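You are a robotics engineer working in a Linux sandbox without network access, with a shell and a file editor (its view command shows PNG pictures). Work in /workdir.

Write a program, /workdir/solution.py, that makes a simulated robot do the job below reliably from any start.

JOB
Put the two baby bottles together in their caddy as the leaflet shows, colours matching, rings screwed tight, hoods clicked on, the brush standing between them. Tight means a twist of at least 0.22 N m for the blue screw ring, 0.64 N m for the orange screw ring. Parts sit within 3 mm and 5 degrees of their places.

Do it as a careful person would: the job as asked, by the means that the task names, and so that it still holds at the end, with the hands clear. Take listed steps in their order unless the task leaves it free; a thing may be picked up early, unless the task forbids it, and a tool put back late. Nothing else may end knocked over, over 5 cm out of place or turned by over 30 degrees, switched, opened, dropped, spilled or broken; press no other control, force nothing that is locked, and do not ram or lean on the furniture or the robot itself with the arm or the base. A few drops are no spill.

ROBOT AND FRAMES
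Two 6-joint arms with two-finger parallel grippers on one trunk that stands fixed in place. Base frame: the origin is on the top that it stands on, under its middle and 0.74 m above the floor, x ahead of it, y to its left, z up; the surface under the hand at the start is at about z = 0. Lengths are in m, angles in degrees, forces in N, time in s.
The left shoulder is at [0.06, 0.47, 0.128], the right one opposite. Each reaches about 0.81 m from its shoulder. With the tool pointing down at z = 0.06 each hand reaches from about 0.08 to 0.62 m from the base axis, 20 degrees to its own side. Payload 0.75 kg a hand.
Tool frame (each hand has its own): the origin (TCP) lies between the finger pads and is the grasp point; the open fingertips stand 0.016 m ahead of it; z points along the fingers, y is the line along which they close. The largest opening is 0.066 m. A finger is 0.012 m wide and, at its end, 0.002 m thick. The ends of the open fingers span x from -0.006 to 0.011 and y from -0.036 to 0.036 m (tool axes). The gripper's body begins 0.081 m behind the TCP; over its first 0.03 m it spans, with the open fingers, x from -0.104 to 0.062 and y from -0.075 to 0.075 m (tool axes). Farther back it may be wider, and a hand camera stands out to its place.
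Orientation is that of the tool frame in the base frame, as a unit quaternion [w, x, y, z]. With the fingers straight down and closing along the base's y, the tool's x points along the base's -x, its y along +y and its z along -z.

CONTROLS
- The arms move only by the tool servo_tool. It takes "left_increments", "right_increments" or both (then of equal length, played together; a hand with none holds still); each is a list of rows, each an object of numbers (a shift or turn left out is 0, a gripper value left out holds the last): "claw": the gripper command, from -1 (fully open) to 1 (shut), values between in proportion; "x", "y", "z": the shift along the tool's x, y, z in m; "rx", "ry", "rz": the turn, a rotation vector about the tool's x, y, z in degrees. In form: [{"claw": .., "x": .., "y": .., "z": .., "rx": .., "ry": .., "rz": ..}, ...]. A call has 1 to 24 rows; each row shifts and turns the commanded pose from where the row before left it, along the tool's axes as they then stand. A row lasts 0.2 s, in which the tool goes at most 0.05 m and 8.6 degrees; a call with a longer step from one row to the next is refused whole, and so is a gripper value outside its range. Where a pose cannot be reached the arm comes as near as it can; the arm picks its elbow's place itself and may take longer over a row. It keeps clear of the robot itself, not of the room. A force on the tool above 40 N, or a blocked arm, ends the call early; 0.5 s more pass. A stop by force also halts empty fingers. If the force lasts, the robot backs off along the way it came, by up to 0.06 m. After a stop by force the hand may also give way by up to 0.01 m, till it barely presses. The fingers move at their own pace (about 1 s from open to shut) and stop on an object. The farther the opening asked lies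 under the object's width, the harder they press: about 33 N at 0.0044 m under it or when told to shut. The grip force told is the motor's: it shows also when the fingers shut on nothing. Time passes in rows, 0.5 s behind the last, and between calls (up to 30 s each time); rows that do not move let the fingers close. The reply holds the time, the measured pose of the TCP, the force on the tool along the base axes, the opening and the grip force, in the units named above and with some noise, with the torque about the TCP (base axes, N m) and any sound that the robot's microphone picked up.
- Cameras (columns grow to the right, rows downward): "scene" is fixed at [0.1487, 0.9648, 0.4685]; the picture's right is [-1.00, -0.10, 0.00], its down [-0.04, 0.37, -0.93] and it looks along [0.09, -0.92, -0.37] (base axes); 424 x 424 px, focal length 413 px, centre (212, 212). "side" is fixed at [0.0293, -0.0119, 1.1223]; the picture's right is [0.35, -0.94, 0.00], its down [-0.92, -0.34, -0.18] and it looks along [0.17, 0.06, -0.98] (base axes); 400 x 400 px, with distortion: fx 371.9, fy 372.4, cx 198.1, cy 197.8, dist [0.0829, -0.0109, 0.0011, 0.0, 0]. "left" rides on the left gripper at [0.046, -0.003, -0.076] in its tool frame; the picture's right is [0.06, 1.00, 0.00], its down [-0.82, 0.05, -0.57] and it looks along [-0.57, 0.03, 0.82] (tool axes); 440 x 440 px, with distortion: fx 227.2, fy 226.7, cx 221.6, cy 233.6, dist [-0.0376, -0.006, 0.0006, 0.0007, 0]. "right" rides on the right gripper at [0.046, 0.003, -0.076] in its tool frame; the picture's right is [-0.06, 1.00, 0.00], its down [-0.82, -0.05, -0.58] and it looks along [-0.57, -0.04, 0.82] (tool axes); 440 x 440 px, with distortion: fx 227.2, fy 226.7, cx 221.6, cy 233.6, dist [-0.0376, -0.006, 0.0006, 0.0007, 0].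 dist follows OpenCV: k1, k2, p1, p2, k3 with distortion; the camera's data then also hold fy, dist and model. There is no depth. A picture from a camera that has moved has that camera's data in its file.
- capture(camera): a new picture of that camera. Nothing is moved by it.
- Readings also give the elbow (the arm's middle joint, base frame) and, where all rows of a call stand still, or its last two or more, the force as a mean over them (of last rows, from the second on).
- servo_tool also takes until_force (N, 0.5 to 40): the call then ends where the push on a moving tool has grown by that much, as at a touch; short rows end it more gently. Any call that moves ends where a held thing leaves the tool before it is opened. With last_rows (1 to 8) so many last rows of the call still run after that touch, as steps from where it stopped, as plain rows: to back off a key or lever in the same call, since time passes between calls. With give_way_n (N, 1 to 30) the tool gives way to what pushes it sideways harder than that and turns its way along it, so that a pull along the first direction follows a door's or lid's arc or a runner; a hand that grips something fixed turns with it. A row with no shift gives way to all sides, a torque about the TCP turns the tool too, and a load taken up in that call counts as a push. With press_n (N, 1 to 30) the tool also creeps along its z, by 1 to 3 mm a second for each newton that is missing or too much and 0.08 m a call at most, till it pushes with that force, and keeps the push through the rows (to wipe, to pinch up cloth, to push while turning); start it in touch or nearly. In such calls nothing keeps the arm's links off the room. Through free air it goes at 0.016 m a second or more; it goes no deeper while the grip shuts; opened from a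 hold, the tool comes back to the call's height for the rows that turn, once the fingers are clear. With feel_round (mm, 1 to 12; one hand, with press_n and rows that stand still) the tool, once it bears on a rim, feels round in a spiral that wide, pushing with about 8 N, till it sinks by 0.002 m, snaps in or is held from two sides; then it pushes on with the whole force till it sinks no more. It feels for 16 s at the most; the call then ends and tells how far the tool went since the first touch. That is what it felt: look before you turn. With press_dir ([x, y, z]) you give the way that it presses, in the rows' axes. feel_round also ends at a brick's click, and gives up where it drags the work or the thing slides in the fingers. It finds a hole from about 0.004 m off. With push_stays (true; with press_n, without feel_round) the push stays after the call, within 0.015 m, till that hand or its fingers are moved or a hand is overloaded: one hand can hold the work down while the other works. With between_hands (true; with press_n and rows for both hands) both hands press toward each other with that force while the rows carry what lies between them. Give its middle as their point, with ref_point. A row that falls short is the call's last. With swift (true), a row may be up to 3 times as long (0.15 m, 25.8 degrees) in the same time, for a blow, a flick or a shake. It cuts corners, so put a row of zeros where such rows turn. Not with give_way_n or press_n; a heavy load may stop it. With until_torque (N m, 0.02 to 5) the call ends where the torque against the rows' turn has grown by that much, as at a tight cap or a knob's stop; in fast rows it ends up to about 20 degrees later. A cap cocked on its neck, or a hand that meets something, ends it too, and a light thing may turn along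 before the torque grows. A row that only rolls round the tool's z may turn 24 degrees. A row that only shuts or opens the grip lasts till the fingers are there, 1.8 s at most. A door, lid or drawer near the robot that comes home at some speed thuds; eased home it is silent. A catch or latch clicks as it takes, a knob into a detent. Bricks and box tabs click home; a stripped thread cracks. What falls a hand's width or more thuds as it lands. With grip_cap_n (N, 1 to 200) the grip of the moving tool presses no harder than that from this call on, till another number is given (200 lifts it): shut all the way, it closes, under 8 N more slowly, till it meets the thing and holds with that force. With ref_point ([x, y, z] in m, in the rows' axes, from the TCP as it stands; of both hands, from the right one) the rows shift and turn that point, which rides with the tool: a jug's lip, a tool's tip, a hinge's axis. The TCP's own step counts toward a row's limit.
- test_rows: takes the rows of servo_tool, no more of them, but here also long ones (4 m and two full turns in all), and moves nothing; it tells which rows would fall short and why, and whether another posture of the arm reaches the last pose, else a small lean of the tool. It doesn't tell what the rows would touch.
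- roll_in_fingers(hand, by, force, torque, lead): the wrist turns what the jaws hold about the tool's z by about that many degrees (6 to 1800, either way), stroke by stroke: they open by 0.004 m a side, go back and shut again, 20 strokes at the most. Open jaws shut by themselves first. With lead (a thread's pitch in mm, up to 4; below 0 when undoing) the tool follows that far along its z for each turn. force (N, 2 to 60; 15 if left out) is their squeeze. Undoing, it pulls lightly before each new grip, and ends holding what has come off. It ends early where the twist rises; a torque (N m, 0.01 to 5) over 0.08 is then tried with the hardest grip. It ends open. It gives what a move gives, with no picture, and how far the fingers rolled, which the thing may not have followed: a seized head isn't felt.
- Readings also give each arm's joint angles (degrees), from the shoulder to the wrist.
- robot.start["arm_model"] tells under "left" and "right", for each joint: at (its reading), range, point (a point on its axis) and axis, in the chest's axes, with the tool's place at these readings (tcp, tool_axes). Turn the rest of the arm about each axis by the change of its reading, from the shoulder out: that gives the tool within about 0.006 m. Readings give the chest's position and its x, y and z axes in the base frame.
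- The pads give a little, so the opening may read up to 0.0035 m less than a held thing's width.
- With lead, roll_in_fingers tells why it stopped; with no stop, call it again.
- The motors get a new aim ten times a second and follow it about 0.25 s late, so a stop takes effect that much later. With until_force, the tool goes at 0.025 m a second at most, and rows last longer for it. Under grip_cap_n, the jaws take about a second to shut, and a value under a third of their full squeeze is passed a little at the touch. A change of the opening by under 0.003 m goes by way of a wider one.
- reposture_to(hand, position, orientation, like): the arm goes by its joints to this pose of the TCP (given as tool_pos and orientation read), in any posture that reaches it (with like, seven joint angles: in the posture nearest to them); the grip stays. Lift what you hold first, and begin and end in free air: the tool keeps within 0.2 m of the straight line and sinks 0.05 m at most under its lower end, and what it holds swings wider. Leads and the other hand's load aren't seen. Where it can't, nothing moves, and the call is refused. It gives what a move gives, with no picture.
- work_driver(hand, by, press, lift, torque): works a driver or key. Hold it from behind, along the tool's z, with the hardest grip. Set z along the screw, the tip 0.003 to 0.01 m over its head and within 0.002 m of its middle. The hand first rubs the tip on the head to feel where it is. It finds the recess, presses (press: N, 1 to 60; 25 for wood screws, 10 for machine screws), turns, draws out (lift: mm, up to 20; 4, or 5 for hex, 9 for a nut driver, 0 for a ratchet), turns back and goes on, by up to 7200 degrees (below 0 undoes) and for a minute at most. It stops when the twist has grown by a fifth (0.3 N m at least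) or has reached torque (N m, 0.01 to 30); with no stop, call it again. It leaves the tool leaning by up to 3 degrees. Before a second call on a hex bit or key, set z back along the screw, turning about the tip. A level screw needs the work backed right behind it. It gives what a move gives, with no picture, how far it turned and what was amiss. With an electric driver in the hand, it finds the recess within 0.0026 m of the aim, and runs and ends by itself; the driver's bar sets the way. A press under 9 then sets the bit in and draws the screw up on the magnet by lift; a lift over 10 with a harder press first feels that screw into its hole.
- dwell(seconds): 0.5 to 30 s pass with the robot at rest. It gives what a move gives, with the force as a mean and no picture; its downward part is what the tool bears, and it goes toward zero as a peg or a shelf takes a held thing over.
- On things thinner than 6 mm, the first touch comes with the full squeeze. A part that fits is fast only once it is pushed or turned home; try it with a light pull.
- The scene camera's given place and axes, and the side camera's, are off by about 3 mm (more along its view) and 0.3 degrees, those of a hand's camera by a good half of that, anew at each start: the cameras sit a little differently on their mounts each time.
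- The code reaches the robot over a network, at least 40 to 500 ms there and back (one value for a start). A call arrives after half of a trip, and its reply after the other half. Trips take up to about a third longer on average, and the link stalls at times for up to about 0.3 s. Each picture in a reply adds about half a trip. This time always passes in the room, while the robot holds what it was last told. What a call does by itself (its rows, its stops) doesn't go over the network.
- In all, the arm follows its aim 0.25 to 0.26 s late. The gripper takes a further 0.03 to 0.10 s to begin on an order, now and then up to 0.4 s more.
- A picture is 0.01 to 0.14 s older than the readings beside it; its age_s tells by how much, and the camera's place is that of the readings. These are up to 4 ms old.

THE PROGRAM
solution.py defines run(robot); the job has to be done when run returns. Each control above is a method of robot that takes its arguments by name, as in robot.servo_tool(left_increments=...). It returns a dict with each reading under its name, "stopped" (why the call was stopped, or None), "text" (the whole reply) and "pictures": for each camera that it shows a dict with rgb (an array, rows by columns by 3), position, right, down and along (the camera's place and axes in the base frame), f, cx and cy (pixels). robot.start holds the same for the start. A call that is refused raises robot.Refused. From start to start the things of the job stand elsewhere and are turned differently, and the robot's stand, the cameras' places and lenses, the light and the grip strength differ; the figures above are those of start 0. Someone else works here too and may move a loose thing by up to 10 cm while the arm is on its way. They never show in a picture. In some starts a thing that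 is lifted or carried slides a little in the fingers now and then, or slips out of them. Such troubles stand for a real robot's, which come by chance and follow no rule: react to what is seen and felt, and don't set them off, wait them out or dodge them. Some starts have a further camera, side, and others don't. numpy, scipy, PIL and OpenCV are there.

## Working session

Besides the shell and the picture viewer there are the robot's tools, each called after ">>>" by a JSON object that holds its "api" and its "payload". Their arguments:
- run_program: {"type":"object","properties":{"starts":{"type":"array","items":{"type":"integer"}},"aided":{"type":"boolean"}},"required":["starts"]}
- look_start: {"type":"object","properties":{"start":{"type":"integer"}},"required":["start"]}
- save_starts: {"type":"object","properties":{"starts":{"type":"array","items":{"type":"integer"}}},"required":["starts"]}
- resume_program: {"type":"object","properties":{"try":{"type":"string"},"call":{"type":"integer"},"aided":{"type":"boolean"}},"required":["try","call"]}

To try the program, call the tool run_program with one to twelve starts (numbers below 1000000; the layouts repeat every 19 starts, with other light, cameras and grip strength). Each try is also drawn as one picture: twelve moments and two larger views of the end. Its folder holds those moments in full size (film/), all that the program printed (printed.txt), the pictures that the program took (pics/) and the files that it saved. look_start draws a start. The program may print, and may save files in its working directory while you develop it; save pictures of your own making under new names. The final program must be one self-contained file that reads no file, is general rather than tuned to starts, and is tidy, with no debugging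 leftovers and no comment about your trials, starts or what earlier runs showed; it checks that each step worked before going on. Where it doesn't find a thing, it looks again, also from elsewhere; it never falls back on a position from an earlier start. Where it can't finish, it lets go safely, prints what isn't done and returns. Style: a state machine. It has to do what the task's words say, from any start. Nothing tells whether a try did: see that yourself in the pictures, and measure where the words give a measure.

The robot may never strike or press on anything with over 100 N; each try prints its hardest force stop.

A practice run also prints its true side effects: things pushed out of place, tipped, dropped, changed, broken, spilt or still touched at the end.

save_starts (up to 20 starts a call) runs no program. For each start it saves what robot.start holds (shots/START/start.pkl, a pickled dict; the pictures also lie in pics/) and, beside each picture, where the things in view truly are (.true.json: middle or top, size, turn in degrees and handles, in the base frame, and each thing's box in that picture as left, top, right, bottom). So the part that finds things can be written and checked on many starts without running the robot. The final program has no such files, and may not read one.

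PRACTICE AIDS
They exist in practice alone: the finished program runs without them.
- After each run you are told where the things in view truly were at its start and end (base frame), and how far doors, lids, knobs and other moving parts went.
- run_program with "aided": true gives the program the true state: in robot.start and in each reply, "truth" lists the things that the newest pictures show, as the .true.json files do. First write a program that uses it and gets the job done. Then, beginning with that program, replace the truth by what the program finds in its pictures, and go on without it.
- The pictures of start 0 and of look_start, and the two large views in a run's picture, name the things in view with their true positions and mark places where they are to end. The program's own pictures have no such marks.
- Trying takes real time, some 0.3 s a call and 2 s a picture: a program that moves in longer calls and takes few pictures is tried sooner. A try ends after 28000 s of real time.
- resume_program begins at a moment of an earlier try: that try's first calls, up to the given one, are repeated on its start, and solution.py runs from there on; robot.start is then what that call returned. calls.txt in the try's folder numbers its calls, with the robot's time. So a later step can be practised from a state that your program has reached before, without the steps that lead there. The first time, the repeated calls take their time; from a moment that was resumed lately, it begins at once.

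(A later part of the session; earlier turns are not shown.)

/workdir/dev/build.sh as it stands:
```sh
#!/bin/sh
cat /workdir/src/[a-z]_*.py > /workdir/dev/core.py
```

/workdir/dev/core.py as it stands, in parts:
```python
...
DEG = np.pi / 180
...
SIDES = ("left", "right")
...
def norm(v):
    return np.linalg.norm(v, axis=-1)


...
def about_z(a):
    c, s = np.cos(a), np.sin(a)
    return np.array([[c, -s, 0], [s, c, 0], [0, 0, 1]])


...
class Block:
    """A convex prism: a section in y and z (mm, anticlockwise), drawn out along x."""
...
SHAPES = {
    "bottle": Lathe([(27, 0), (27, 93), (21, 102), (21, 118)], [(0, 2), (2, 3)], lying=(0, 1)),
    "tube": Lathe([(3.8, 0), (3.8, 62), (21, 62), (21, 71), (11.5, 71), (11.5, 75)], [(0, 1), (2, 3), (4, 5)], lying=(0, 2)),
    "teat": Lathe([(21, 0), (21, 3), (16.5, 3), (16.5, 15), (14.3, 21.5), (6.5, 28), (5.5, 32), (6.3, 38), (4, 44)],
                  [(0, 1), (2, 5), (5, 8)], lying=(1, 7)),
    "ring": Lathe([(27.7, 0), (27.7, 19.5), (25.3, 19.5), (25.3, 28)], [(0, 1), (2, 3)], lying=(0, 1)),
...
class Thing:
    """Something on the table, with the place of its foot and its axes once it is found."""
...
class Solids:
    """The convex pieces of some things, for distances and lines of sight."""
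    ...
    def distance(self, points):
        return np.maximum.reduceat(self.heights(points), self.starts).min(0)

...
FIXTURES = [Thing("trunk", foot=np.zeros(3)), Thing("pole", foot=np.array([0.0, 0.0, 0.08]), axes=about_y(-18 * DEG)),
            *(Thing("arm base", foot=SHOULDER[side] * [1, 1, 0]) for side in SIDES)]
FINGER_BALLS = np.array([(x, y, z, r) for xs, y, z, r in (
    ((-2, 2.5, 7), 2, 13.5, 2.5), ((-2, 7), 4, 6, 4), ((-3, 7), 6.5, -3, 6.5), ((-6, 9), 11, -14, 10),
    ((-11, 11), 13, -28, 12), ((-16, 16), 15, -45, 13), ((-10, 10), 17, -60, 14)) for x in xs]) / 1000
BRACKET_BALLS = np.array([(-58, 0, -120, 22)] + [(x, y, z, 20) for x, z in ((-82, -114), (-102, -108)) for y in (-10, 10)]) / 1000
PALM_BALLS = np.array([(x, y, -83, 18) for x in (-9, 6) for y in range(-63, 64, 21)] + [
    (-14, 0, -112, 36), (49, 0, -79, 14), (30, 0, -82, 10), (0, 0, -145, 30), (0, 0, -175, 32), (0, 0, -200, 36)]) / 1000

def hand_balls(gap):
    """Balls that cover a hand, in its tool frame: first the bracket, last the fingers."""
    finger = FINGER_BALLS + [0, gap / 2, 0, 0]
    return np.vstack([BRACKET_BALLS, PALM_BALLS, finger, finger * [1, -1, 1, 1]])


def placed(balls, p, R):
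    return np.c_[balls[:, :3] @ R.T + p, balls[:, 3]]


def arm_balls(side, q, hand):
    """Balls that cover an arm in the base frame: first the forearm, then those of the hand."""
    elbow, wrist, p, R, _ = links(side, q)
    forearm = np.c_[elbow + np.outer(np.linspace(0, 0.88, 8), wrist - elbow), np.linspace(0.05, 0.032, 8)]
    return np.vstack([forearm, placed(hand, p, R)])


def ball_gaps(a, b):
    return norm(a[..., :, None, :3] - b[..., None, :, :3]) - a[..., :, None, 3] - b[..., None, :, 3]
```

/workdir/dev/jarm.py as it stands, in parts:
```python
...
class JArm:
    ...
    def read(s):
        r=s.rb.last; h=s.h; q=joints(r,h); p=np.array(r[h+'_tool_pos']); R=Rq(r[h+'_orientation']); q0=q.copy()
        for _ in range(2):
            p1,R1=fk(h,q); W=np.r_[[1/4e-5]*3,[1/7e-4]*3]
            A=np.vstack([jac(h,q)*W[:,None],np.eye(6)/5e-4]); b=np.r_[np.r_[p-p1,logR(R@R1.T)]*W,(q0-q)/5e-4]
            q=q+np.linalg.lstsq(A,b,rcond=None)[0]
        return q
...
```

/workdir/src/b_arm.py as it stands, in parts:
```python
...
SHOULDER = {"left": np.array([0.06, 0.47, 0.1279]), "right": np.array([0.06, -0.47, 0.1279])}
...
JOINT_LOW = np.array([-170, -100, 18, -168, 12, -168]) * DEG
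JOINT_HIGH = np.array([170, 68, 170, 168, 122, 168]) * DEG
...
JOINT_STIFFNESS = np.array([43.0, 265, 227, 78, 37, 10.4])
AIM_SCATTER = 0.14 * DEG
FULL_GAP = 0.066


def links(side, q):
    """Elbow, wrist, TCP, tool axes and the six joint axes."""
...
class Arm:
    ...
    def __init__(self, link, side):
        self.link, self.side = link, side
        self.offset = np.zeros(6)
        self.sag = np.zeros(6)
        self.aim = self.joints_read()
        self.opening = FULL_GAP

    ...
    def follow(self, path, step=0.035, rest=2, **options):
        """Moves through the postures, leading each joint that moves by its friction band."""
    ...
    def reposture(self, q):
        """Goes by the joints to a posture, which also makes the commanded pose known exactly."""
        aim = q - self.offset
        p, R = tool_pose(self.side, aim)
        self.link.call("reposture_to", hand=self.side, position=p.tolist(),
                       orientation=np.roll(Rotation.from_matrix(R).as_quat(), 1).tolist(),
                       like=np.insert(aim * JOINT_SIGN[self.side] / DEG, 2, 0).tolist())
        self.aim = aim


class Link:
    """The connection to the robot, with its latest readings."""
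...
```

```bash
cd /workdir; python3 - <<'E'
import re
s=open('src/c_shapes.py').read()
s=s.replace('''    """Balls that cover an arm in the base frame: first the forearm, then those of the hand."""
    elbow, wrist, p, R, _ = links(side, q)
    forearm = np.c_[elbow + np.outer(np.linspace(0, 0.88, 8), wrist - elbow), np.linspace(0.05, 0.032, 8)]
    return np.vstack([forearm, placed(hand, p, R)])
''','''    """Balls that cover an arm in the base frame: first its long links, then those of the hand."""
    elbow, wrist, p, R, _ = links(side, q)
    centres = np.vstack([elbow + np.outer([0.4, 0.2], SHOULDER[side] - elbow), elbow + np.outer(np.linspace(0, 0.88, 8), wrist - elbow)])
    return np.vstack([np.c_[centres, LINK_RADII], placed(hand, p, R)])
''')
s=s.replace('''def hand_balls(gap):''','''LINK_RADII = np.r_[0.045, 0.045, np.linspace(0.05, 0.032, 8)]
LINKS = len(LINK_RADII)
BRACKET = slice(LINKS, LINKS + len(BRACKET_BALLS))
FINGERS = slice(BRACKET.stop + len(PALM_BALLS), BRACKET.stop + len(PALM_BALLS) + 2 * len(FINGER_BALLS))


def hand_balls(gap):''').replace('''/ 1000


LINK_RADII''','''/ 1000
LINK_RADII''')
open('src/c_shapes.py','w').write(s)
s=open('src/b_arm.py').read()
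s=s.replace("self.sag = np.zeros(6)","self.sag = USUAL_SAG.copy()").replace("AIM_SCATTER = 0.14 * DEG\n","AIM_SCATTER = 0.14 * DEG\nUSUAL_SAG = np.array([0, -1.1, -0.6, 0, 0, 0]) * DEG\n")
s=s.replace("aim = q - self.offset\n        p, R","aim = q - self.offset + self.sag\n        p, R")
open('src/b_arm.py','w').write(s)
E
cat > src/d_space.py <<'E'
# ------------------------------------------------------------------------------------ planning

TRANSIT_MARGIN = 0.03
JOINT_LEVER = np.array([0.55, 0.55, 0.45, 0.22, 0.22, 0.12])


def mirrored(side, q):
    """A posture given for the left arm, for the arm of this side."""
    return q if side == "left" else q * [-1, 1, 1, -1, 1, -1]


def travel(a, b):
    """Roughly how far the hand sweeps between two postures."""
    return float(norm((b - a) * JOINT_LEVER))


def raised(q, by):
    """The posture leaned back at the shoulder, with the hand turned as little as may be."""
    return np.clip(q + np.array([0, -1, 0.35, 0, 0.65, 0]) * by, JOINT_LOW + 0.03, JOINT_HIGH - 0.03)


class Space:
    """The room that one arm has among the things, the fixtures, the table and the other arm."""

    def __init__(self, side, hand, things, other):
        self.side, self.hand, self.other = side, hand, other
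        self.solids = Solids(FIXTURES + things)

    def gaps(self, postures, table=0.0):
        """For each posture and each ball of the arm, the distance to the nearest obstacle."""
        balls = np.array([arm_balls(self.side, q, self.hand) for q in postures])
        gaps = self.solids.distance(balls[..., :3].reshape(-1, 3)).reshape(balls.shape[:2])
        gaps = np.minimum(gaps, balls[..., 2] - table) - balls[..., 3]
        centre = balls[..., :3].mean((0, 1))
        reach = norm(balls[..., :3] - centre).max() + 0.2
        near = self.other[norm(self.other[:, :3] - centre) < reach]
        if len(near):
            gaps = np.minimum(gaps, ball_gaps(balls, near).min(-1) - 0.005)
        gaps[:, BRACKET] = np.minimum(gaps[:, BRACKET], ball_gaps(balls[:, BRACKET], balls[:, :LINKS]).min(-1) + TRANSIT_MARGIN)
        return gaps

    def shortfall(self, corners):
        """How far a way falls short of the margin, which grows with the distance from its ends."""
        path, distances = [corners[0]], [0.0]
        for a, b in zip(corners, corners[1:]):
            count = int(travel(a, b) / 0.025) + 1
            path += [a + (b - a) * (i + 1) / count for i in range(count)]
            distances += [distances[-1] + travel(a, b) * (i + 1) / count for i in range(count)]
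        gaps, distances = self.gaps(path).min(1), np.array(distances)
        wanted = np.minimum(gaps[0] + 0.15 * distances, gaps[-1] + 0.15 * (distances[-1] - distances))
        if gaps.min() < min(0.01, gaps[0] - 0.002, gaps[-1] - 0.002):
            return np.inf
        return (np.minimum(wanted - 0.002, TRANSIT_MARGIN) - gaps).max()

    def route(self, start, goal):
        """The corners of a free way from one posture to another, or None."""
        lifts = np.array([8, 18, 32]) * DEG
        options = [[]] + [[raised(start + (goal - start) * t, by)] for t in (0, 0.5, 1) for by in lifts]
        options += [[raised(start, a), raised(goal, b)] for a in lifts for b in lifts]
        for by in lifts[1:]:
            a, b = raised(start, by), raised(goal, by)
            high = np.r_[(a[0] + b[0]) / 2, np.array([-20, 85]) * DEG, (a[3:] + b[3:]) / 2]
            options += [[a, high, b], [a, np.r_[a[:5], b[5]], b], [a, np.r_[b[:5], a[5]], b],
                        [a, np.r_[a[0], high[1:3], a[3:]], np.r_[b[0], high[1:3], b[3:]], b]]
        ways = sorted(([start, *vias, goal] for vias in options), key=lambda w: sum(map(travel, w, w[1:])))
        best, least = None, np.inf
        for way in ways:
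            shortfall = self.shortfall(way)
            if shortfall <= 0:
                return way[1:]
            if shortfall < least:
                best, least = way[1:], shortfall
        return best


E
sh dev/build.sh; cd dev; export OMP_NUM_THREADS=1 OPENBLAS_NUM_THREADS=1; cat > t12.py <<'E'
from core import *
import time
S=np.radians([[3,-35,132,-48,71,62],[-5,-14,110,-40,107,127],[-10,0,86,-2,103,80],[-63,32,29,11,114,92],[-92,-52,121,24,116,19],[-95,4,84,25,94,7],[-80,20,50,-1,102,-130],[-67,-40,108,-6,92,-89]])
PARK=np.radians([0,-25,95,0,100,0])
SHAPES['unknown']=Block(560,[(-600,0),(600,0),(600,165),(-600,165)])
unk=[Thing('unknown',foot=np.array([.25,0,0]))]+[Thing('leaflet',foot=np.array([.47,y,0]),axes=about_z(-np.pi/2)) for y in(-.2,.2)]
if __name__=='__main__':
  for side,o in(SIDES,SIDES[::-1]):
    sp=Space(side,hand_balls(.066),unk,arm_balls(o,mirrored(o,PARK),hand_balls(.066)))
    W=[mirrored(side,q) for q in[PARK,*S,PARK]]
    print(sp.gaps(W).min(1).round(3))
    for a,b in zip(W,W[1:]):
        t=time.time(); r=sp.route(a,b); print(len(r),round(sp.shortfall([a]+r),3),round(travel(a,b),2),round(time.time()-t,3))
E
python3 t12.py
```

```text
[0.071 0.047 0.056 0.065 0.027 0.032 0.058 0.05  0.054 0.071]
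1 -0.017 0.4 0.017
1 -0.017 0.34 0.019
1 -0.026 0.3 0.014
1 -0.001 0.75 0.034
1 -0.002 1.13 0.043
1 -0.002 0.62 0.021
1 -0.02 0.46 0.02
1 -0.02 0.75 0.03
1 -0.024 0.69 0.027
[0.071 0.047 0.056 0.065 0.027 0.032 0.058 0.05  0.054 0.071]
1 -0.017 0.4 0.017
1 -0.017 0.34 0.016
1 -0.026 0.3 0.013
1 -0.001 0.75 0.029
1 -0.002 1.13 0.041
1 -0.002 0.62 0.026
1 -0.02 0.46 0.02
1 -0.02 0.75 0.027
1 -0.024 0.69 0.024
```

```bash
cd /workdir; cat > solution.py <<'E'
import sys; sys.path.insert(0,'/workdir/dev')
from xh import *
from t12 import S,PARK,unk
def go(k,side,q):
    a=k.arms[side]; o=k.arms[[s for s in SIDES if s!=side][0]]
    sp=Space(side,hand_balls(.066),unk,arm_balls(o.side,o.q,hand_balls(.066)))
    way=sp.route(a.q,q); b=([a.q]+way)[-2]
    st=a.follow(way[:-1]+[b+(q-b)*.93,q],step=.045)
    print(side,len(way),st,((a.q-q)/DEG).round(2),(a.sag/DEG).round(2))
def main(rb):
    k=Link(rb)
    for a in k.arms.values():
        q=a.q; a.reposture(q); print('repost',((a.q-q)/DEG).round(2),k.state['time'])
    go(k,'right',mirrored('right',PARK))
    for side in SIDES:
        for q in S:
            go(k,side,mirrored(side,q)); rb.capture(camera=side)
        go(k,side,mirrored(side,PARK))
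    print(k.state['time'])
run=hwrap(main)
E
```

```text
(no output)
```

>>> {"api": "run_program", "payload": {"starts": [6,7], "aided": true}}

```text
start 6: the program ran to its end; ended at 74 s after 37 calls; force stops 0; side effects: none; picture: runs/024_start6/film.png
truly, at the start (base frame, m): bottle caddy middle [0.181, -0.005, 0.015], turned -94.0 degrees; blue feeding bottle middle [0.357, 0.148, 0.059], turned -53.0 degrees; green vent tube middle [0.291, -0.082, 0.05], turned 176.0 degrees; bottle teat middle [0.089, 0.027, 0.022], turned -89.0 degrees; orange feeding bottle middle [0.239, -0.182, 0.059], turned 47.0 degrees; green vent tube middle [0.401, 0.007, 0.038], turned 124.0 degrees; bottle teat middle [0.343, -0.208, 0.022], turned 172.0 degrees; teat brush middle [0.293, 0.001, 0.082], turned -76.0 degrees; blue screw ring middle [0.112, 0.293, 0.014], turned 99.0 degrees; blue bottle hood middle [0.376, 0.243, 0.025], turned 30.0 degrees; orange screw ring middle [0.172, -0.311, 0.014], turned 77.0 degrees; orange bottle hood middle [0.31, -0.303, 0.025], turned 113.0 degrees; drip stand middle [0.293, 0.001, 0.035], turned -76.0 degrees; leaflet middle [0.523, -0.026, 0.133], turned -92.0 degrees
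truly, at the end (base frame, m): bottle caddy middle [0.181, -0.005, 0.015], turned -94.0 degrees; blue feeding bottle middle [0.357, 0.148, 0.059], turned -53.0 degrees; green vent tube middle [0.291, -0.082, 0.05], turned 176.0 degrees; bottle teat middle [0.089, 0.027, 0.022], turned -89.0 degrees; orange feeding bottle middle [0.239, -0.182, 0.059], turned 47.0 degrees; green vent tube middle [0.401, 0.007, 0.038], turned 124.0 degrees; bottle teat middle [0.343, -0.208, 0.022], turned 172.0 degrees; teat brush middle [0.293, 0.001, 0.082], turned -76.0 degrees; blue screw ring middle [0.112, 0.293, 0.014], turned 99.0 degrees; blue bottle hood middle [0.376, 0.243, 0.025], turned 30.0 degrees; orange screw ring middle [0.172, -0.311, 0.014], turned 77.0 degrees; orange bottle hood middle [0.31, -0.303, 0.025], turned 113.0 degrees; mug middle [0.54, -0.55, 0.048], turned -82.0 degrees

start 7: the program ran to its end; ended at 65 s after 37 calls; force stops 0; side effects: none; picture: runs/024_start7/film.png
truly, at the start (base frame, m): bottle caddy middle [0.23, 0.031, 0.015], turned -90.0 degrees; blue feeding bottle middle [0.305, 0.217, 0.059], turned -100.0 degrees; green vent tube middle [0.301, 0.115, 0.014], turned 46.0 degrees; bottle teat middle [0.381, 0.307, 0.022], turned -85.0 degrees; orange feeding bottle middle [0.32, -0.088, 0.059], turned -97.0 degrees; green vent tube middle [0.109, 0.222, 0.038], turned -92.0 degrees; bottle teat middle [0.355, -0.197, 0.022], turned 9.0 degrees; teat brush middle [0.364, 0.048, 0.082], turned -104.0 degrees; blue screw ring middle [0.151, 0.322, 0.014], turned 100.0 degrees; blue bottle hood middle [0.274, 0.365, 0.025], turned 101.0 degrees; orange screw ring middle [0.121, -0.14, 0.014],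 turned -57.0 degrees; orange bottle hood middle [0.277, -0.247, 0.025], turned 104.0 degrees; drip stand middle [0.364, 0.048, 0.035], turned -104.0 degrees; leaflet middle [0.564, 0.102, 0.133], turned -88.0 degrees
truly, at the end (base frame, m): bottle caddy middle [0.23, 0.031, 0.015], turned -90.0 degrees; blue feeding bottle middle [0.305, 0.217, 0.059], turned -100.0 degrees; green vent tube middle [0.301, 0.115, 0.014], turned 46.0 degrees; bottle teat middle [0.381, 0.307, 0.022], turned -85.0 degrees; orange feeding bottle middle [0.32, -0.088, 0.059], turned -97.0 degrees; green vent tube middle [0.109, 0.222, 0.038], turned -92.0 degrees; bottle teat middle [0.355, -0.197, 0.022], turned 9.0 degrees; teat brush middle [0.364, 0.048, 0.082], turned -104.0 degrees; blue screw ring middle [0.151, 0.322, 0.014], turned 100.0 degrees; blue bottle hood middle [0.274, 0.365, 0.025], turned 101.0 degrees; orange screw ring middle [0.121, -0.14, 0.014], turned -57.0 degrees; orange bottle hood middle [0.277, -0.247, 0.025], turned 104.0 degrees; mug middle [0.59, -0.5, 0.048], turned -82.0 degrees
```

```bash
cd /workdir; cat runs/024_start6/out.txt; python3 dev/mont.py 024_start6 "range(16)" 4 400
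```

```text
repost [-0.02  0.02 -0.04  0.12  0.17  0.04] 1.0
repost [0.02 0.   0.02 0.01 0.2  0.01] 1.9
right 1 None [ 0.19 -0.58 -0.55  0.03  0.14  0.24] [-0.13 -0.69 -0.22 -0.01 -0.05 -0.17]
left 1 None [-0.06 -1.22  0.17  0.5  -0.15 -0.01] [ 0.04 -0.54 -0.72 -0.35  0.1   0.01]
left 1 None [ 0.26  0.11 -0.34 -0.13 -0.05 -0.13] [-0.14 -0.61 -0.48 -0.26  0.14  0.1 ]
left 1 None [ 0.01  0.18  0.23 -0.31 -0.12  0.16] [-0.15 -0.74 -0.64 -0.04  0.22 -0.01]
left 1 None [-0.28 -1.09  2.08 -0.29 -1.02 -0.35] [ 0.05 -0.18 -1.2   0.17  0.78  0.23]
left 1 None [ 0.17 -0.72 -0.78 -0.11  0.88  0.19] [-0.07  0.32 -0.65  0.24  0.22  0.1 ]
left 1 None [-0.07  0.92  0.26 -0.03  0.07 -0.22] [-0.02 -0.24 -0.84  0.25  0.17  0.25]
left 1 None [-0.06  0.31  0.38  0.23 -0.31  0.3 ] [ 0.02 -0.46 -1.1   0.09  0.39  0.04]
left 1 None [-0.27 -0.8  -0.22  0.11  0.39 -0.42] [ 0.21  0.1  -0.94  0.01  0.11  0.34]
left 1 None [ 0.41  1.05 -0.64 -0.1   0.2   0.67] [-0.08 -0.46 -0.5   0.09 -0.03 -0.13]
right 1 None [-0.13 -0.93  0.21 -0.48  0.07 -0.05] [-0.04 -0.13 -0.36  0.33 -0.1  -0.13]
right 1 None [-0.24  0.63  0.35  0.23 -0.28 -0.16] [ 0.13 -0.57 -0.61  0.17  0.09 -0.02]
right 1 None [ 0.12  0.19  0.09  0.2  -0.05  0.11] [ 0.04 -0.71 -0.68  0.02  0.13 -0.09]
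right 1 None [ 0.19  0.3  -0.28  0.11  0.23  0.14] [-0.09 -0.92 -0.48 -0.06 -0.03 -0.19]
right 1 None [ 0.9  -0.94 -0.38  0.12  0.22  0.85] [-0.65 -0.36 -0.21 -0.14 -0.11 -0.75]
right 1 None [-1.07  0.87  0.07  0.11 -0.11 -1.18] [-0.37 -0.92 -0.26 -0.18 -0.03 -0.19]
right 1 None [-0.05 -0.19  0.59 -0.45 -0.19 -0.39] [-0.34 -0.78 -0.67  0.14  0.1   0.08]
right 1 None [ 0.68 -1.   -0.   -0.41  0.21  1.01] [-0.81 -0.22 -0.67  0.42 -0.05 -0.48]
right 1 None [-1.23  0.36  0.27  0.52 -0.49 -0.96] [-0.25 -0.47 -0.86  0.06  0.3   0.08]
73.8
```

View /workdir/v/a.png

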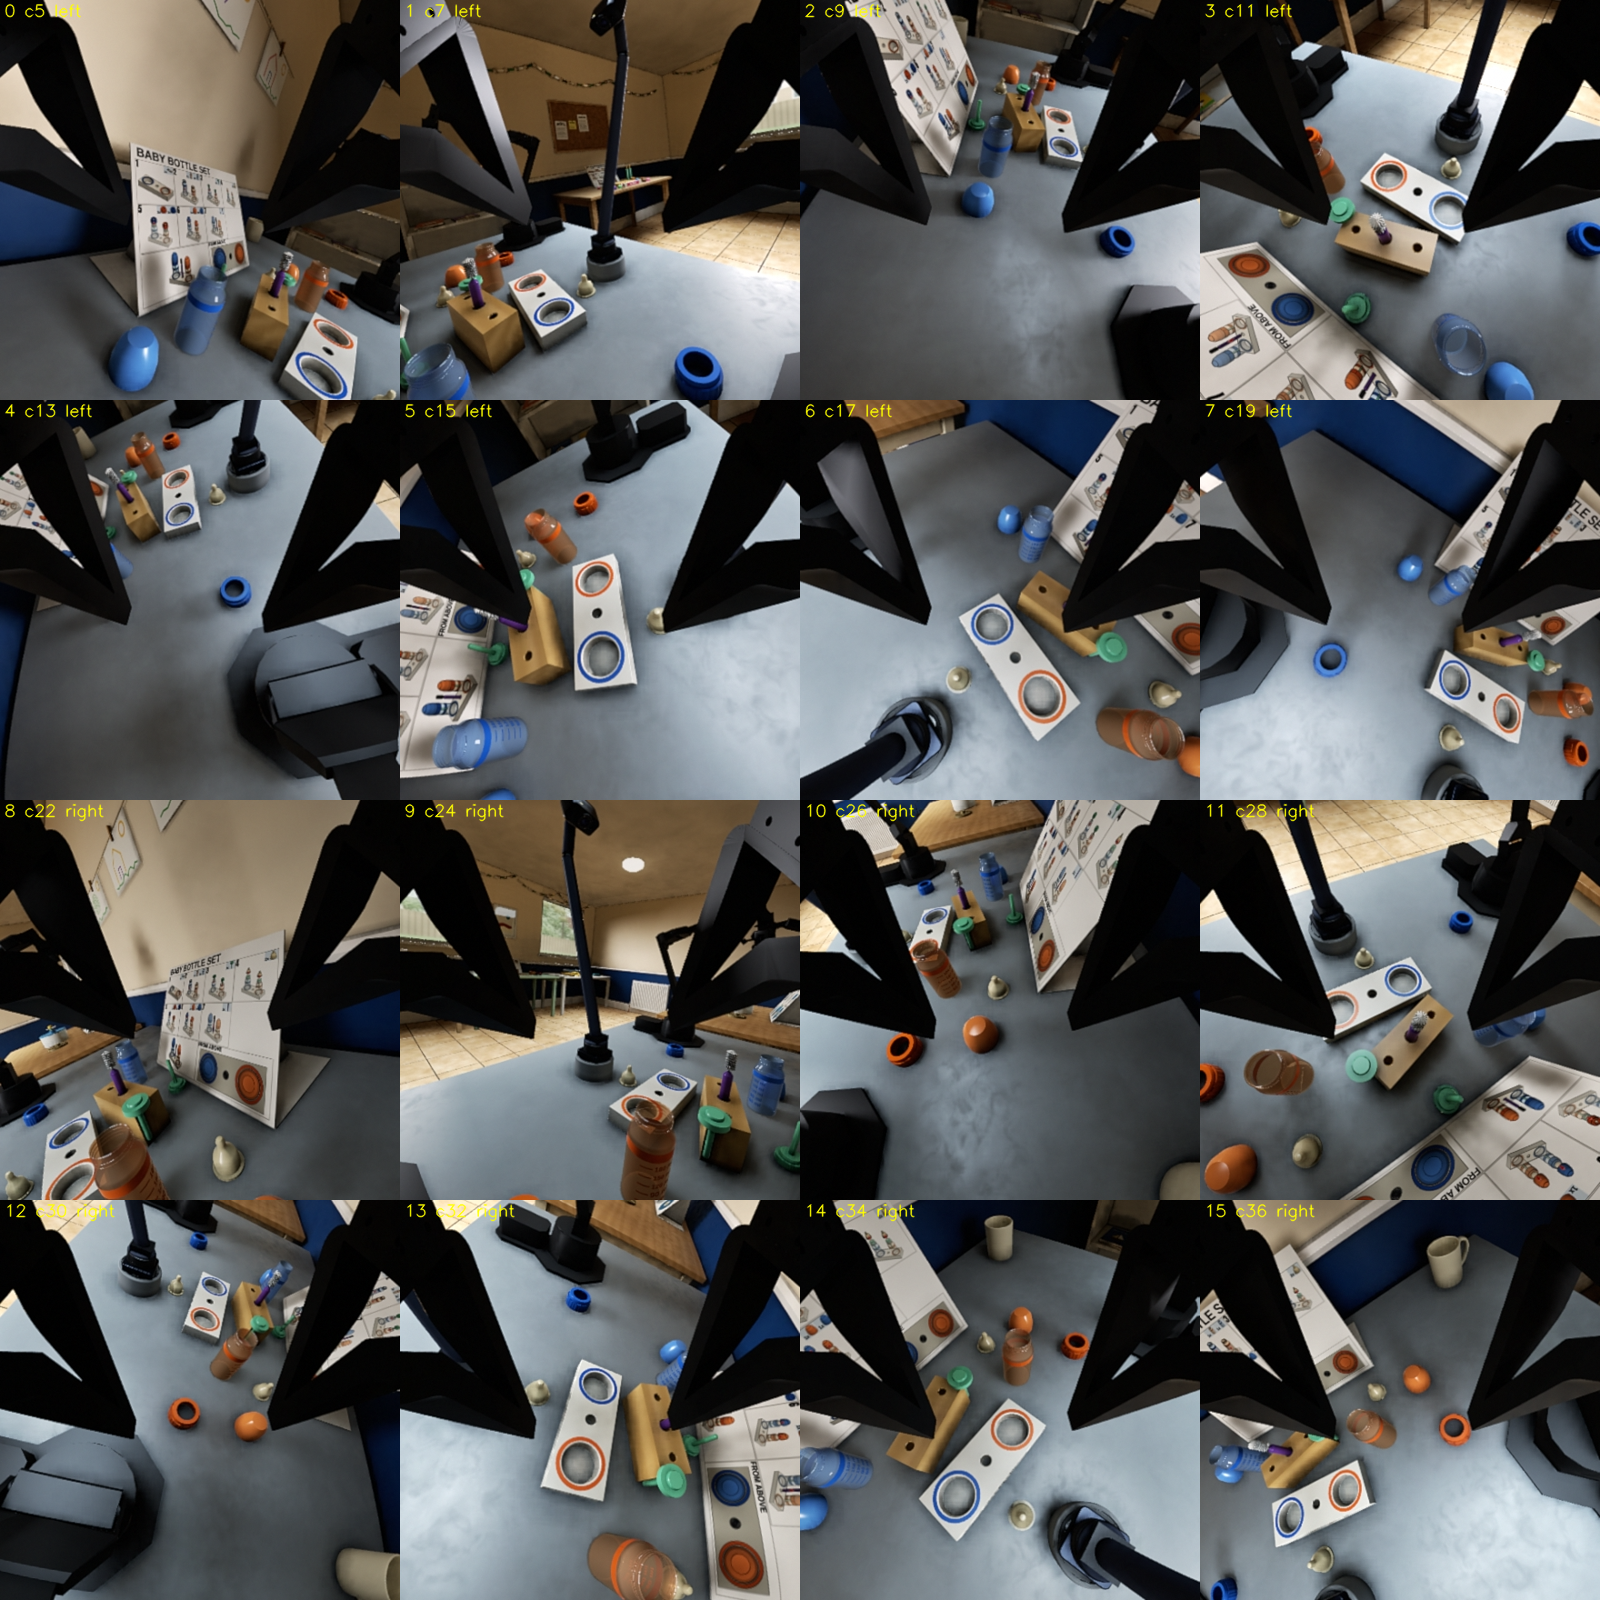

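>>> {"api": "run_program", "payload": {"starts": [38,39,40,41,46,50,52,54,48,56], "aided": true}}

```text
start 38: the program ran to its end; ended at 71 s after 37 calls; force stops 0; side effects: none; picture: runs/025_start38/film.png
truly, at the start (base frame, m): bottle caddy middle [0.302, 0.014, 0.015], turned -94.0 degrees; blue feeding bottle middle [0.402, 0.244, 0.059], turned -108.0 degrees; green vent tube middle [0.456, 0.125, 0.038], turned 84.0 degrees; bottle teat middle [0.234, 0.235, 0.022], turned -96.0 degrees; orange feeding bottle middle [0.428, -0.167, 0.059], turned 155.0 degrees; green vent tube middle [0.476, -0.089, 0.038], turned -93.0 degrees; bottle teat middle [0.092, -0.043, 0.022], turned -161.0 degrees; teat brush middle [0.423, 0.041, 0.082], turned -76.0 degrees; blue screw ring middle [0.127, 0.245, 0.014], turned 82.0 degrees; blue bottle hood middle [0.341, 0.386, 0.025], turned -40.0 degrees; orange screw ring middle [0.179, -0.265, 0.014], turned -74.0 degrees; orange bottle hood middle [0.465, -0.278, 0.025], turned 5.0 degrees; drip stand middle [0.423, 0.041, 0.035], turned -76.0 degrees; leaflet middle [0.632, 0.112, 0.133], turned -92.0 degrees
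truly, at the end (base frame, m): bottle caddy middle [0.302, 0.014, 0.015], turned -94.0 degrees; blue feeding bottle middle [0.402, 0.244, 0.059], turned -108.0 degrees; green vent tube middle [0.456, 0.125, 0.038], turned 84.0 degrees; bottle teat middle [0.234, 0.235, 0.022], turned -96.0 degrees; orange feeding bottle middle [0.428, -0.167, 0.059], turned 155.0 degrees; green vent tube middle [0.476, -0.089, 0.038], turned -93.0 degrees; bottle teat middle [0.092, -0.043, 0.022], turned -161.0 degrees; teat brush middle [0.423, 0.041, 0.082], turned -76.0 degrees; blue screw ring middle [0.127, 0.245, 0.014], turned 82.0 degrees; blue bottle hood middle [0.341, 0.386, 0.025], turned -40.0 degrees; orange screw ring middle [0.179, -0.265, 0.014], turned -74.0 degrees; orange bottle hood middle [0.465, -0.278, 0.025], turned 5.0 degrees; mug middle [0.64, -0.5, 0.048], turned -82.0 degrees

start 39: the program ran to its end; ended at 75 s after 37 calls; force stops 0; side effects: none; picture: runs/025_start39/film.png
truly, at the start (base frame, m): bottle caddy middle [0.259, -0.048, 0.015], turned -89.0 degrees; blue feeding bottle middle [0.377, 0.107, 0.059], turned 6.0 degrees; green vent tube middle [0.395, 0.0, 0.049], turned 68.0 degrees; bottle teat middle [0.027, 0.202, 0.022], turned -101.0 degrees; orange feeding bottle middle [0.402, -0.255, 0.059], turned -104.0 degrees; green vent tube middle [0.471, 0.056, 0.038], turned -174.0 degrees; bottle teat middle [0.156, -0.161, 0.022], turned -45.0 degrees; teat brush middle [0.39, -0.087, 0.082], turned -110.0 degrees; blue screw ring middle [0.248, 0.157, 0.014], turned 22.0 degrees; blue bottle hood middle [0.35, 0.219, 0.025], turned 95.0 degrees; orange screw ring middle [0.254, -0.34, 0.014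], turned 129.0 degrees; orange bottle hood middle [0.409, -0.34, 0.025], turned 72.0 degrees; drip stand middle [0.39, -0.087, 0.035], turned -110.0 degrees; leaflet middle [0.623, -0.01, 0.133], turned -93.0 degrees
truly, at the end (base frame, m): bottle caddy middle [0.259, -0.048, 0.015], turned -89.0 degrees; blue feeding bottle middle [0.377, 0.107, 0.059], turned 6.0 degrees; green vent tube middle [0.395, 0.0, 0.049], turned 68.0 degrees; bottle teat middle [0.027, 0.202, 0.022], turned -101.0 degrees; orange feeding bottle middle [0.402, -0.255, 0.059], turned -104.0 degrees; green vent tube middle [0.471, 0.056, 0.038], turned -174.0 degrees; bottle teat middle [0.156, -0.161, 0.022], turned -45.0 degrees; teat brush middle [0.39, -0.087, 0.082], turned -110.0 degrees; blue screw ring middle [0.248, 0.157, 0.014], turned 22.0 degrees; blue bottle hood middle [0.35, 0.219, 0.025], turned 95.0 degrees; orange screw ring middle [0.254, -0.34, 0.014], turned 129.0 degrees; orange bottle hood middle [0.409, -0.34, 0.025], turned 72.0 degrees

start 40: the program ran to its end; ended at 72 s after 37 calls; force stops 0; side effects: none; picture: runs/025_start40/film.png
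truly, at the start (base frame, m): bottle caddy middle [0.28, -0.109, 0.015], turned -90.0 degrees; blue feeding bottle middle [0.376, 0.016, 0.059], turned -101.0 degrees; green vent tube middle [0.462, -0.018, 0.038], turned 160.0 degrees; bottle teat middle [0.242, 0.217, 0.022], turned -170.0 degrees; orange feeding bottle middle [0.404, -0.317, 0.059], turned -119.0 degrees; green vent tube middle [0.461, 0.082, 0.038], turned 167.0 degrees; bottle teat middle [0.166, -0.098, 0.022], turned 20.0 degrees; teat brush middle [0.381, -0.114, 0.082], turned -94.0 degrees; blue screw ring middle [0.158, 0.038, 0.014], turned 20.0 degrees; blue bottle hood middle [0.402, 0.161, 0.025], turned 97.0 degrees; orange screw ring middle [0.266, -0.305, 0.014], turned 116.0 degrees; orange bottle hood middle [0.366, -0.431, 0.025], turned 95.0 degrees; drip stand middle [0.381, -0.114, 0.035], turned -94.0 degrees; leaflet middle [0.619, -0.119, 0.133], turned -94.0 degrees
truly, at the end (base frame, m): bottle caddy middle [0.28, -0.109, 0.015], turned -90.0 degrees; blue feeding bottle middle [0.376, 0.016, 0.059], turned -101.0 degrees; green vent tube middle [0.462, -0.018, 0.038], turned 160.0 degrees; bottle teat middle [0.242, 0.217, 0.022], turned -170.0 degrees; orange feeding bottle middle [0.404, -0.317, 0.059], turned -119.0 degrees; green vent tube middle [0.461, 0.082, 0.038], turned 167.0 degrees; bottle teat middle [0.166, -0.098, 0.022], turned 20.0 degrees; teat brush middle [0.381, -0.114, 0.082], turned -94.0 degrees; blue screw ring middle [0.158, 0.038, 0.014], turned 20.0 degrees; blue bottle hood middle [0.402, 0.161, 0.025], turned 97.0 degrees; orange screw ring middle [0.266, -0.305, 0.014], turned 116.0 degrees; orange bottle hood middle [0.366,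 -0.431, 0.025], turned 95.0 degrees

start 41: the program ran to its end; ended at 65 s after 37 calls; force stops 0; side effects: none; picture: runs/025_start41/film.png
truly, at the start (base frame, m): bottle caddy middle [0.286, -0.03, 0.015], turned -93.0 degrees; blue feeding bottle middle [0.439, 0.164, 0.059], turned -121.0 degrees; green vent tube middle [0.18, -0.098, 0.038], turned -32.0 degrees; bottle teat middle [0.165, 0.27, 0.022], turned -8.0 degrees; orange feeding bottle middle [0.263, -0.201, 0.059], turned -102.0 degrees; green vent tube middle [0.459, 0.262, 0.038], turned -149.0 degrees; bottle teat middle [0.059, -0.156, 0.022], turned -17.0 degrees; teat brush middle [0.435, -0.053, 0.082], turned -95.0 degrees; blue screw ring middle [0.268, 0.217, 0.014], turned -39.0 degrees; blue bottle hood middle [0.373, 0.303, 0.025], turned 74.0 degrees; orange screw ring middle [0.192, -0.297, 0.014], turned -83.0 degrees; orange bottle hood middle [0.412, -0.293, 0.025], turned -61.0 degrees; drip stand middle [0.435, -0.053, 0.035], turned -95.0 degrees; leaflet middle [0.607, -0.03, 0.133], turned -90.0 degrees
truly, at the end (base frame, m): bottle caddy middle [0.286, -0.03, 0.015], turned -93.0 degrees; blue feeding bottle middle [0.439, 0.164, 0.059], turned -121.0 degrees; green vent tube middle [0.18, -0.098, 0.038], turned -32.0 degrees; bottle teat middle [0.165, 0.27, 0.022], turned -8.0 degrees; orange feeding bottle middle [0.263, -0.201, 0.059], turned -102.0 degrees; green vent tube middle [0.459, 0.262, 0.038], turned -149.0 degrees; bottle teat middle [0.059, -0.156, 0.022], turned -17.0 degrees; teat brush middle [0.435, -0.053, 0.082], turned -95.0 degrees; blue screw ring middle [0.268, 0.217, 0.014], turned -39.0 degrees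; blue bottle hood middle [0.373, 0.303, 0.025], turned 74.0 degrees; orange screw ring middle [0.192, -0.297, 0.014], turned -83.0 degrees; orange bottle hood middle [0.412, -0.293, 0.025], turned -61.0 degrees; mug middle [0.64, -0.55, 0.048], turned -82.0 degrees

start 46: the program ran to its end; ended at 69 s after 37 calls; force stops 0; side effects: none; picture: runs/025_start46/film.png
truly, at the start (base frame, m): bottle caddy middle [0.271, -0.022, 0.015], turned -89.0 degrees; blue feeding bottle middle [0.379, 0.062, 0.059], turned -118.0 degrees; green vent tube middle [0.41, -0.03, 0.05], turned 34.0 degrees; bottle teat middle [0.126, 0.213, 0.022], turned -92.0 degrees; orange feeding bottle middle [0.443, -0.237, 0.059], turned -118.0 degrees; green vent tube middle [0.459, 0.181, 0.038], turned 5.0 degrees; bottle teat middle [0.42, -0.343, 0.022], turned 27.0 degrees; teat brush middle [0.424, -0.1, 0.082], turned -106.0 degrees; blue screw ring middle [0.282, 0.153, 0.014], turned 79.0 degrees; blue bottle hood middle [0.238, 0.243, 0.025], turned 101.0 degrees; orange screw ring middle [0.222, -0.225, 0.014], turned -43.0 degrees; orange bottle hood middle [0.297, -0.327, 0.025], turned 75.0 degrees; drip stand middle [0.424, -0.1, 0.035], turned -106.0 degrees; leaflet middle [0.617, -0.001, 0.133], turned -92.0 degrees
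truly, at the end (base frame, m): bottle caddy middle [0.271, -0.022, 0.015], turned -89.0 degrees; blue feeding bottle middle [0.379, 0.062, 0.059], turned -118.0 degrees; green vent tube middle [0.41, -0.03, 0.05], turned 34.0 degrees; bottle teat middle [0.126, 0.213, 0.022], turned -92.0 degrees; orange feeding bottle middle [0.443, -0.237, 0.059], turned -118.0 degrees; green vent tube middle [0.459, 0.181, 0.038], turned 5.0 degrees; bottle teat middle [0.42, -0.343, 0.022], turned 27.0 degrees; teat brush middle [0.424, -0.1, 0.082], turned -106.0 degrees; blue screw ring middle [0.282, 0.153, 0.014], turned 79.0 degrees; blue bottle hood middle [0.238, 0.243, 0.025], turned 101.0 degrees; orange screw ring middle [0.222, -0.225, 0.014], turned -43.0 degrees; orange bottle hood middle [0.297, -0.327, 0.025], turned 75.0 degrees

start 50: the program ran to its end; ended at 75 s after 37 calls; force stops 0; side effects: none; picture: runs/025_start50/film.png
truly, at the start (base frame, m): bottle caddy middle [0.29, 0.03, 0.015], turned -101.0 degrees; blue feeding bottle middle [0.427, 0.146, 0.059], turned -104.0 degrees; green vent tube middle [0.309, -0.204, 0.038], turned -13.0 degrees; bottle teat middle [0.113, 0.144, 0.022], turned -93.0 degrees; orange feeding bottle middle [0.408, -0.18, 0.059], turned -128.0 degrees; green vent tube middle [0.441, 0.052, 0.014], turned -166.0 degrees; bottle teat middle [0.322, -0.286, 0.022], turned -174.0 degrees; teat brush middle [0.427, -0.017, 0.082], turned -74.0 degrees; blue screw ring middle [0.257, 0.221, 0.014], turned 14.0 degrees; blue bottle hood middle [0.283, 0.321, 0.025], turned -37.0 degrees; orange screw ring middle [0.157, -0.214, 0.014], turned 98.0 degrees; orange bottle hood middle [0.247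, -0.299, 0.025], turned 102.0 degrees; drip stand middle [0.427, -0.017, 0.035], turned -74.0 degrees; leaflet middle [0.611, 0.002, 0.133], turned -89.0 degrees
truly, at the end (base frame, m): bottle caddy middle [0.29, 0.03, 0.015], turned -101.0 degrees; blue feeding bottle middle [0.427, 0.146, 0.059], turned -104.0 degrees; green vent tube middle [0.309, -0.204, 0.038], turned -13.0 degrees; bottle teat middle [0.113, 0.144, 0.022], turned -93.0 degrees; orange feeding bottle middle [0.408, -0.18, 0.059], turned -128.0 degrees; green vent tube middle [0.441, 0.052, 0.014], turned -166.0 degrees; bottle teat middle [0.322, -0.286, 0.022], turned -174.0 degrees; teat brush middle [0.427, -0.017, 0.082], turned -74.0 degrees; blue screw ring middle [0.257, 0.221, 0.014], turned 14.0 degrees; blue bottle hood middle [0.283, 0.321, 0.025], turned -37.0 degrees; orange screw ring middle [0.157, -0.214, 0.014], turned 98.0 degrees; orange bottle hood middle [0.247, -0.299, 0.025], turned 102.0 degrees; mug middle [0.64, -0.55, 0.048], turned -82.0 degrees

start 52: the program ran to its end; ended at 63 s after 37 calls; force stops 0; side effects: none; picture: runs/025_start52/film.png
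truly, at the start (base frame, m): bottle caddy middle [0.223, -0.056, 0.015], turned -86.0 degrees; blue feeding bottle middle [0.372, 0.142, 0.059], turned -71.0 degrees; green vent tube middle [0.358, -0.092, 0.05], turned 154.0 degrees; bottle teat middle [0.17, 0.135, 0.022], turned -66.0 degrees; orange feeding bottle middle [0.426, -0.239, 0.059], turned -24.0 degrees; green vent tube middle [0.257, 0.15, 0.038], turned 70.0 degrees; bottle teat middle [0.112, -0.046, 0.022], turned -5.0 degrees; teat brush middle [0.359, -0.007, 0.082], turned -69.0 degrees; blue screw ring middle [0.171, 0.223, 0.014], turned 81.0 degrees; blue bottle hood middle [0.262, 0.246, 0.025], turned 55.0 degrees; orange screw ring middle [0.325, -0.257, 0.014], turned 122.0 degrees; orange bottle hood middle [0.339, -0.378, 0.025], turned 46.0 degrees; drip stand middle [0.359, -0.007, 0.035], turned -69.0 degrees; leaflet middle [0.584, -0.036, 0.133], turned -91.0 degrees
truly, at the end (base frame, m): bottle caddy middle [0.223, -0.056, 0.015], turned -86.0 degrees; blue feeding bottle middle [0.372, 0.142, 0.059], turned -71.0 degrees; green vent tube middle [0.358, -0.092, 0.05], turned 154.0 degrees; bottle teat middle [0.17, 0.135, 0.022], turned -66.0 degrees; orange feeding bottle middle [0.426, -0.239, 0.059], turned -24.0 degrees; green vent tube middle [0.257, 0.15, 0.038], turned 70.0 degrees; bottle teat middle [0.112, -0.046, 0.022], turned -5.0 degrees; teat brush middle [0.359, -0.007, 0.082], turned -69.0 degrees; blue screw ring middle [0.171, 0.223, 0.014], turned 81.0 degrees; blue bottle hood middle [0.262, 0.246, 0.025], turned 55.0 degrees; orange screw ring middle [0.325, -0.257, 0.014], turned 122.0 degrees; orange bottle hood middle [0.339, -0.378, 0.025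], turned 46.0 degrees; mug middle [0.59, -0.6, 0.048], turned -82.0 degrees

start 54: the program ran to its end; ended at 62 s after 37 calls; force stops 0; side effects: none; picture: runs/025_start54/film.png
truly, at the start (base frame, m): bottle caddy middle [0.285, -0.05, 0.015], turned -90.0 degrees; blue feeding bottle middle [0.353, 0.123, 0.059], turned -67.0 degrees; green vent tube middle [0.417, -0.093, 0.05], turned 52.0 degrees; bottle teat middle [0.128, -0.145, 0.022], turned 99.0 degrees; orange feeding bottle middle [0.38, -0.204, 0.059], turned -67.0 degrees; green vent tube middle [0.203, -0.04, 0.038], turned -108.0 degrees; bottle teat middle [0.177, -0.311, 0.022], turned 133.0 degrees; teat brush middle [0.427, -0.028, 0.082], turned -67.0 degrees; blue screw ring middle [0.186, 0.16, 0.014], turned 75.0 degrees; blue bottle hood middle [0.242, 0.261, 0.025], turned 74.0 degrees; orange screw ring middle [0.268, -0.274, 0.014], turned -90.0 degrees; orange bottle hood middle [0.306, -0.386, 0.025], turned 76.0 degrees; drip stand middle [0.427, -0.028, 0.035], turned -67.0 degrees; leaflet middle [0.612, 0.062, 0.133], turned -89.0 degrees
truly, at the end (base frame, m): bottle caddy middle [0.285, -0.05, 0.015], turned -90.0 degrees; blue feeding bottle middle [0.353, 0.123, 0.059], turned -67.0 degrees; green vent tube middle [0.417, -0.093, 0.05], turned 52.0 degrees; bottle teat middle [0.128, -0.145, 0.022], turned 99.0 degrees; orange feeding bottle middle [0.38, -0.204, 0.059], turned -67.0 degrees; green vent tube middle [0.203, -0.04, 0.038], turned -108.0 degrees; bottle teat middle [0.177, -0.311, 0.022], turned 133.0 degrees; teat brush middle [0.427, -0.028, 0.082], turned -67.0 degrees; blue screw ring middle [0.186, 0.16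, 0.014], turned 75.0 degrees; blue bottle hood middle [0.242, 0.261, 0.025], turned 74.0 degrees; orange screw ring middle [0.268, -0.274, 0.014], turned -90.0 degrees; orange bottle hood middle [0.306, -0.386, 0.025], turned 76.0 degrees

start 48: the program ran to its end; ended at 75 s after 37 calls; force stops 0; side effects: none; picture: runs/025_start48/film.png
truly, at the start (base frame, m): bottle caddy middle [0.229, -0.048, 0.015], turned -96.0 degrees; blue feeding bottle middle [0.412, 0.124, 0.059], turned -78.0 degrees; green vent tube middle [0.39, -0.309, 0.038], turned 6.0 degrees; bottle teat middle [0.286, 0.145, 0.022], turned 3.0 degrees; orange feeding bottle middle [0.275, -0.221, 0.059], turned 69.0 degrees; green vent tube middle [0.409, -0.139, 0.038], turned -36.0 degrees; bottle teat middle [0.113, -0.123, 0.022], turned 93.0 degrees; teat brush middle [0.389, -0.037, 0.082], turned -92.0 degrees; blue screw ring middle [0.078, 0.132, 0.014], turned -76.0 degrees; blue bottle hood middle [0.242, 0.249, 0.025], turned 78.0 degrees; orange screw ring middle [0.144, -0.336, 0.014], turned 171.0 degrees; orange bottle hood middle [0.243, -0.363, 0.025], turned 39.0 degrees; drip stand middle [0.389, -0.037, 0.035], turned -92.0 degrees; leaflet middle [0.577, -0.04, 0.133], turned -88.0 degrees
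truly, at the end (base frame, m): bottle caddy middle [0.229, -0.048, 0.015], turned -96.0 degrees; blue feeding bottle middle [0.412, 0.124, 0.059], turned -78.0 degrees; green vent tube middle [0.39, -0.309, 0.038], turned 6.0 degrees; bottle teat middle [0.286, 0.145, 0.022], turned 3.0 degrees; orange feeding bottle middle [0.275, -0.221, 0.059], turned 69.0 degrees; green vent tube middle [0.409, -0.139, 0.038], turned -36.0 degrees; bottle teat middle [0.113, -0.123, 0.022], turned 93.0 degrees; teat brush middle [0.389, -0.037, 0.082], turned -92.0 degrees; blue screw ring middle [0.078, 0.132, 0.014], turned -76.0 degrees; blue bottle hood middle [0.242, 0.249, 0.025], turned 78.0 degrees; orange screw ring middle [0.144, -0.336, 0.014], turned 171.0 degrees; orange bottle hood middle [0.243, -0.363, 0.025], turned 39.0 degrees; mug middle [0.59, -0.6, 0.048], turned -82.0 degrees

start 56: the program ran to its end; ended at 64 s after 37 calls; force stops 0; side effects: none; picture: runs/025_start56/film.png
truly, at the start (base frame, m): bottle caddy middle [0.17, -0.064, 0.015], turned -99.0 degrees; blue feeding bottle middle [0.315, 0.13, 0.059], turned -144.0 degrees; green vent tube middle [0.067, -0.147, 0.038], turned 117.0 degrees; bottle teat middle [0.199, 0.126, 0.022], turned -16.0 degrees; orange feeding bottle middle [0.319, -0.233, 0.059], turned 41.0 degrees; green vent tube middle [0.072, 0.131, 0.038], turned -8.0 degrees; bottle teat middle [0.008, -0.316, 0.022], turned -78.0 degrees; teat brush middle [0.292, -0.097, 0.082], turned -100.0 degrees; blue screw ring middle [0.135, 0.221, 0.014], turned 108.0 degrees; blue bottle hood middle [0.27, 0.255, 0.025], turned 78.0 degrees; orange screw ring middle [0.139, -0.242, 0.014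], turned 112.0 degrees; orange bottle hood middle [0.29, -0.369, 0.025], turned 77.0 degrees; drip stand middle [0.292, -0.097, 0.035], turned -100.0 degrees; leaflet middle [0.529, -0.08, 0.133], turned -89.0 degrees
truly, at the end (base frame, m): bottle caddy middle [0.17, -0.064, 0.015], turned -99.0 degrees; blue feeding bottle middle [0.315, 0.13, 0.059], turned -144.0 degrees; green vent tube middle [0.067, -0.147, 0.038], turned 117.0 degrees; bottle teat middle [0.199, 0.126, 0.022], turned -16.0 degrees; orange feeding bottle middle [0.319, -0.233, 0.059], turned 41.0 degrees; green vent tube middle [0.072, 0.131, 0.038], turned -8.0 degrees; bottle teat middle [0.008, -0.316, 0.022], turned -78.0 degrees; teat brush middle [0.292, -0.097, 0.082], turned -100.0 degrees; blue screw ring middle [0.135, 0.221, 0.014], turned 108.0 degrees; blue bottle hood middle [0.27, 0.255, 0.025], turned 78.0 degrees; orange screw ring middle [0.139, -0.242, 0.014], turned 112.0 degrees; orange bottle hood middle [0.29, -0.369, 0.025], turned 77.0 degrees; mug middle [0.54, -0.6, 0.048], turned -82.0 degrees
```

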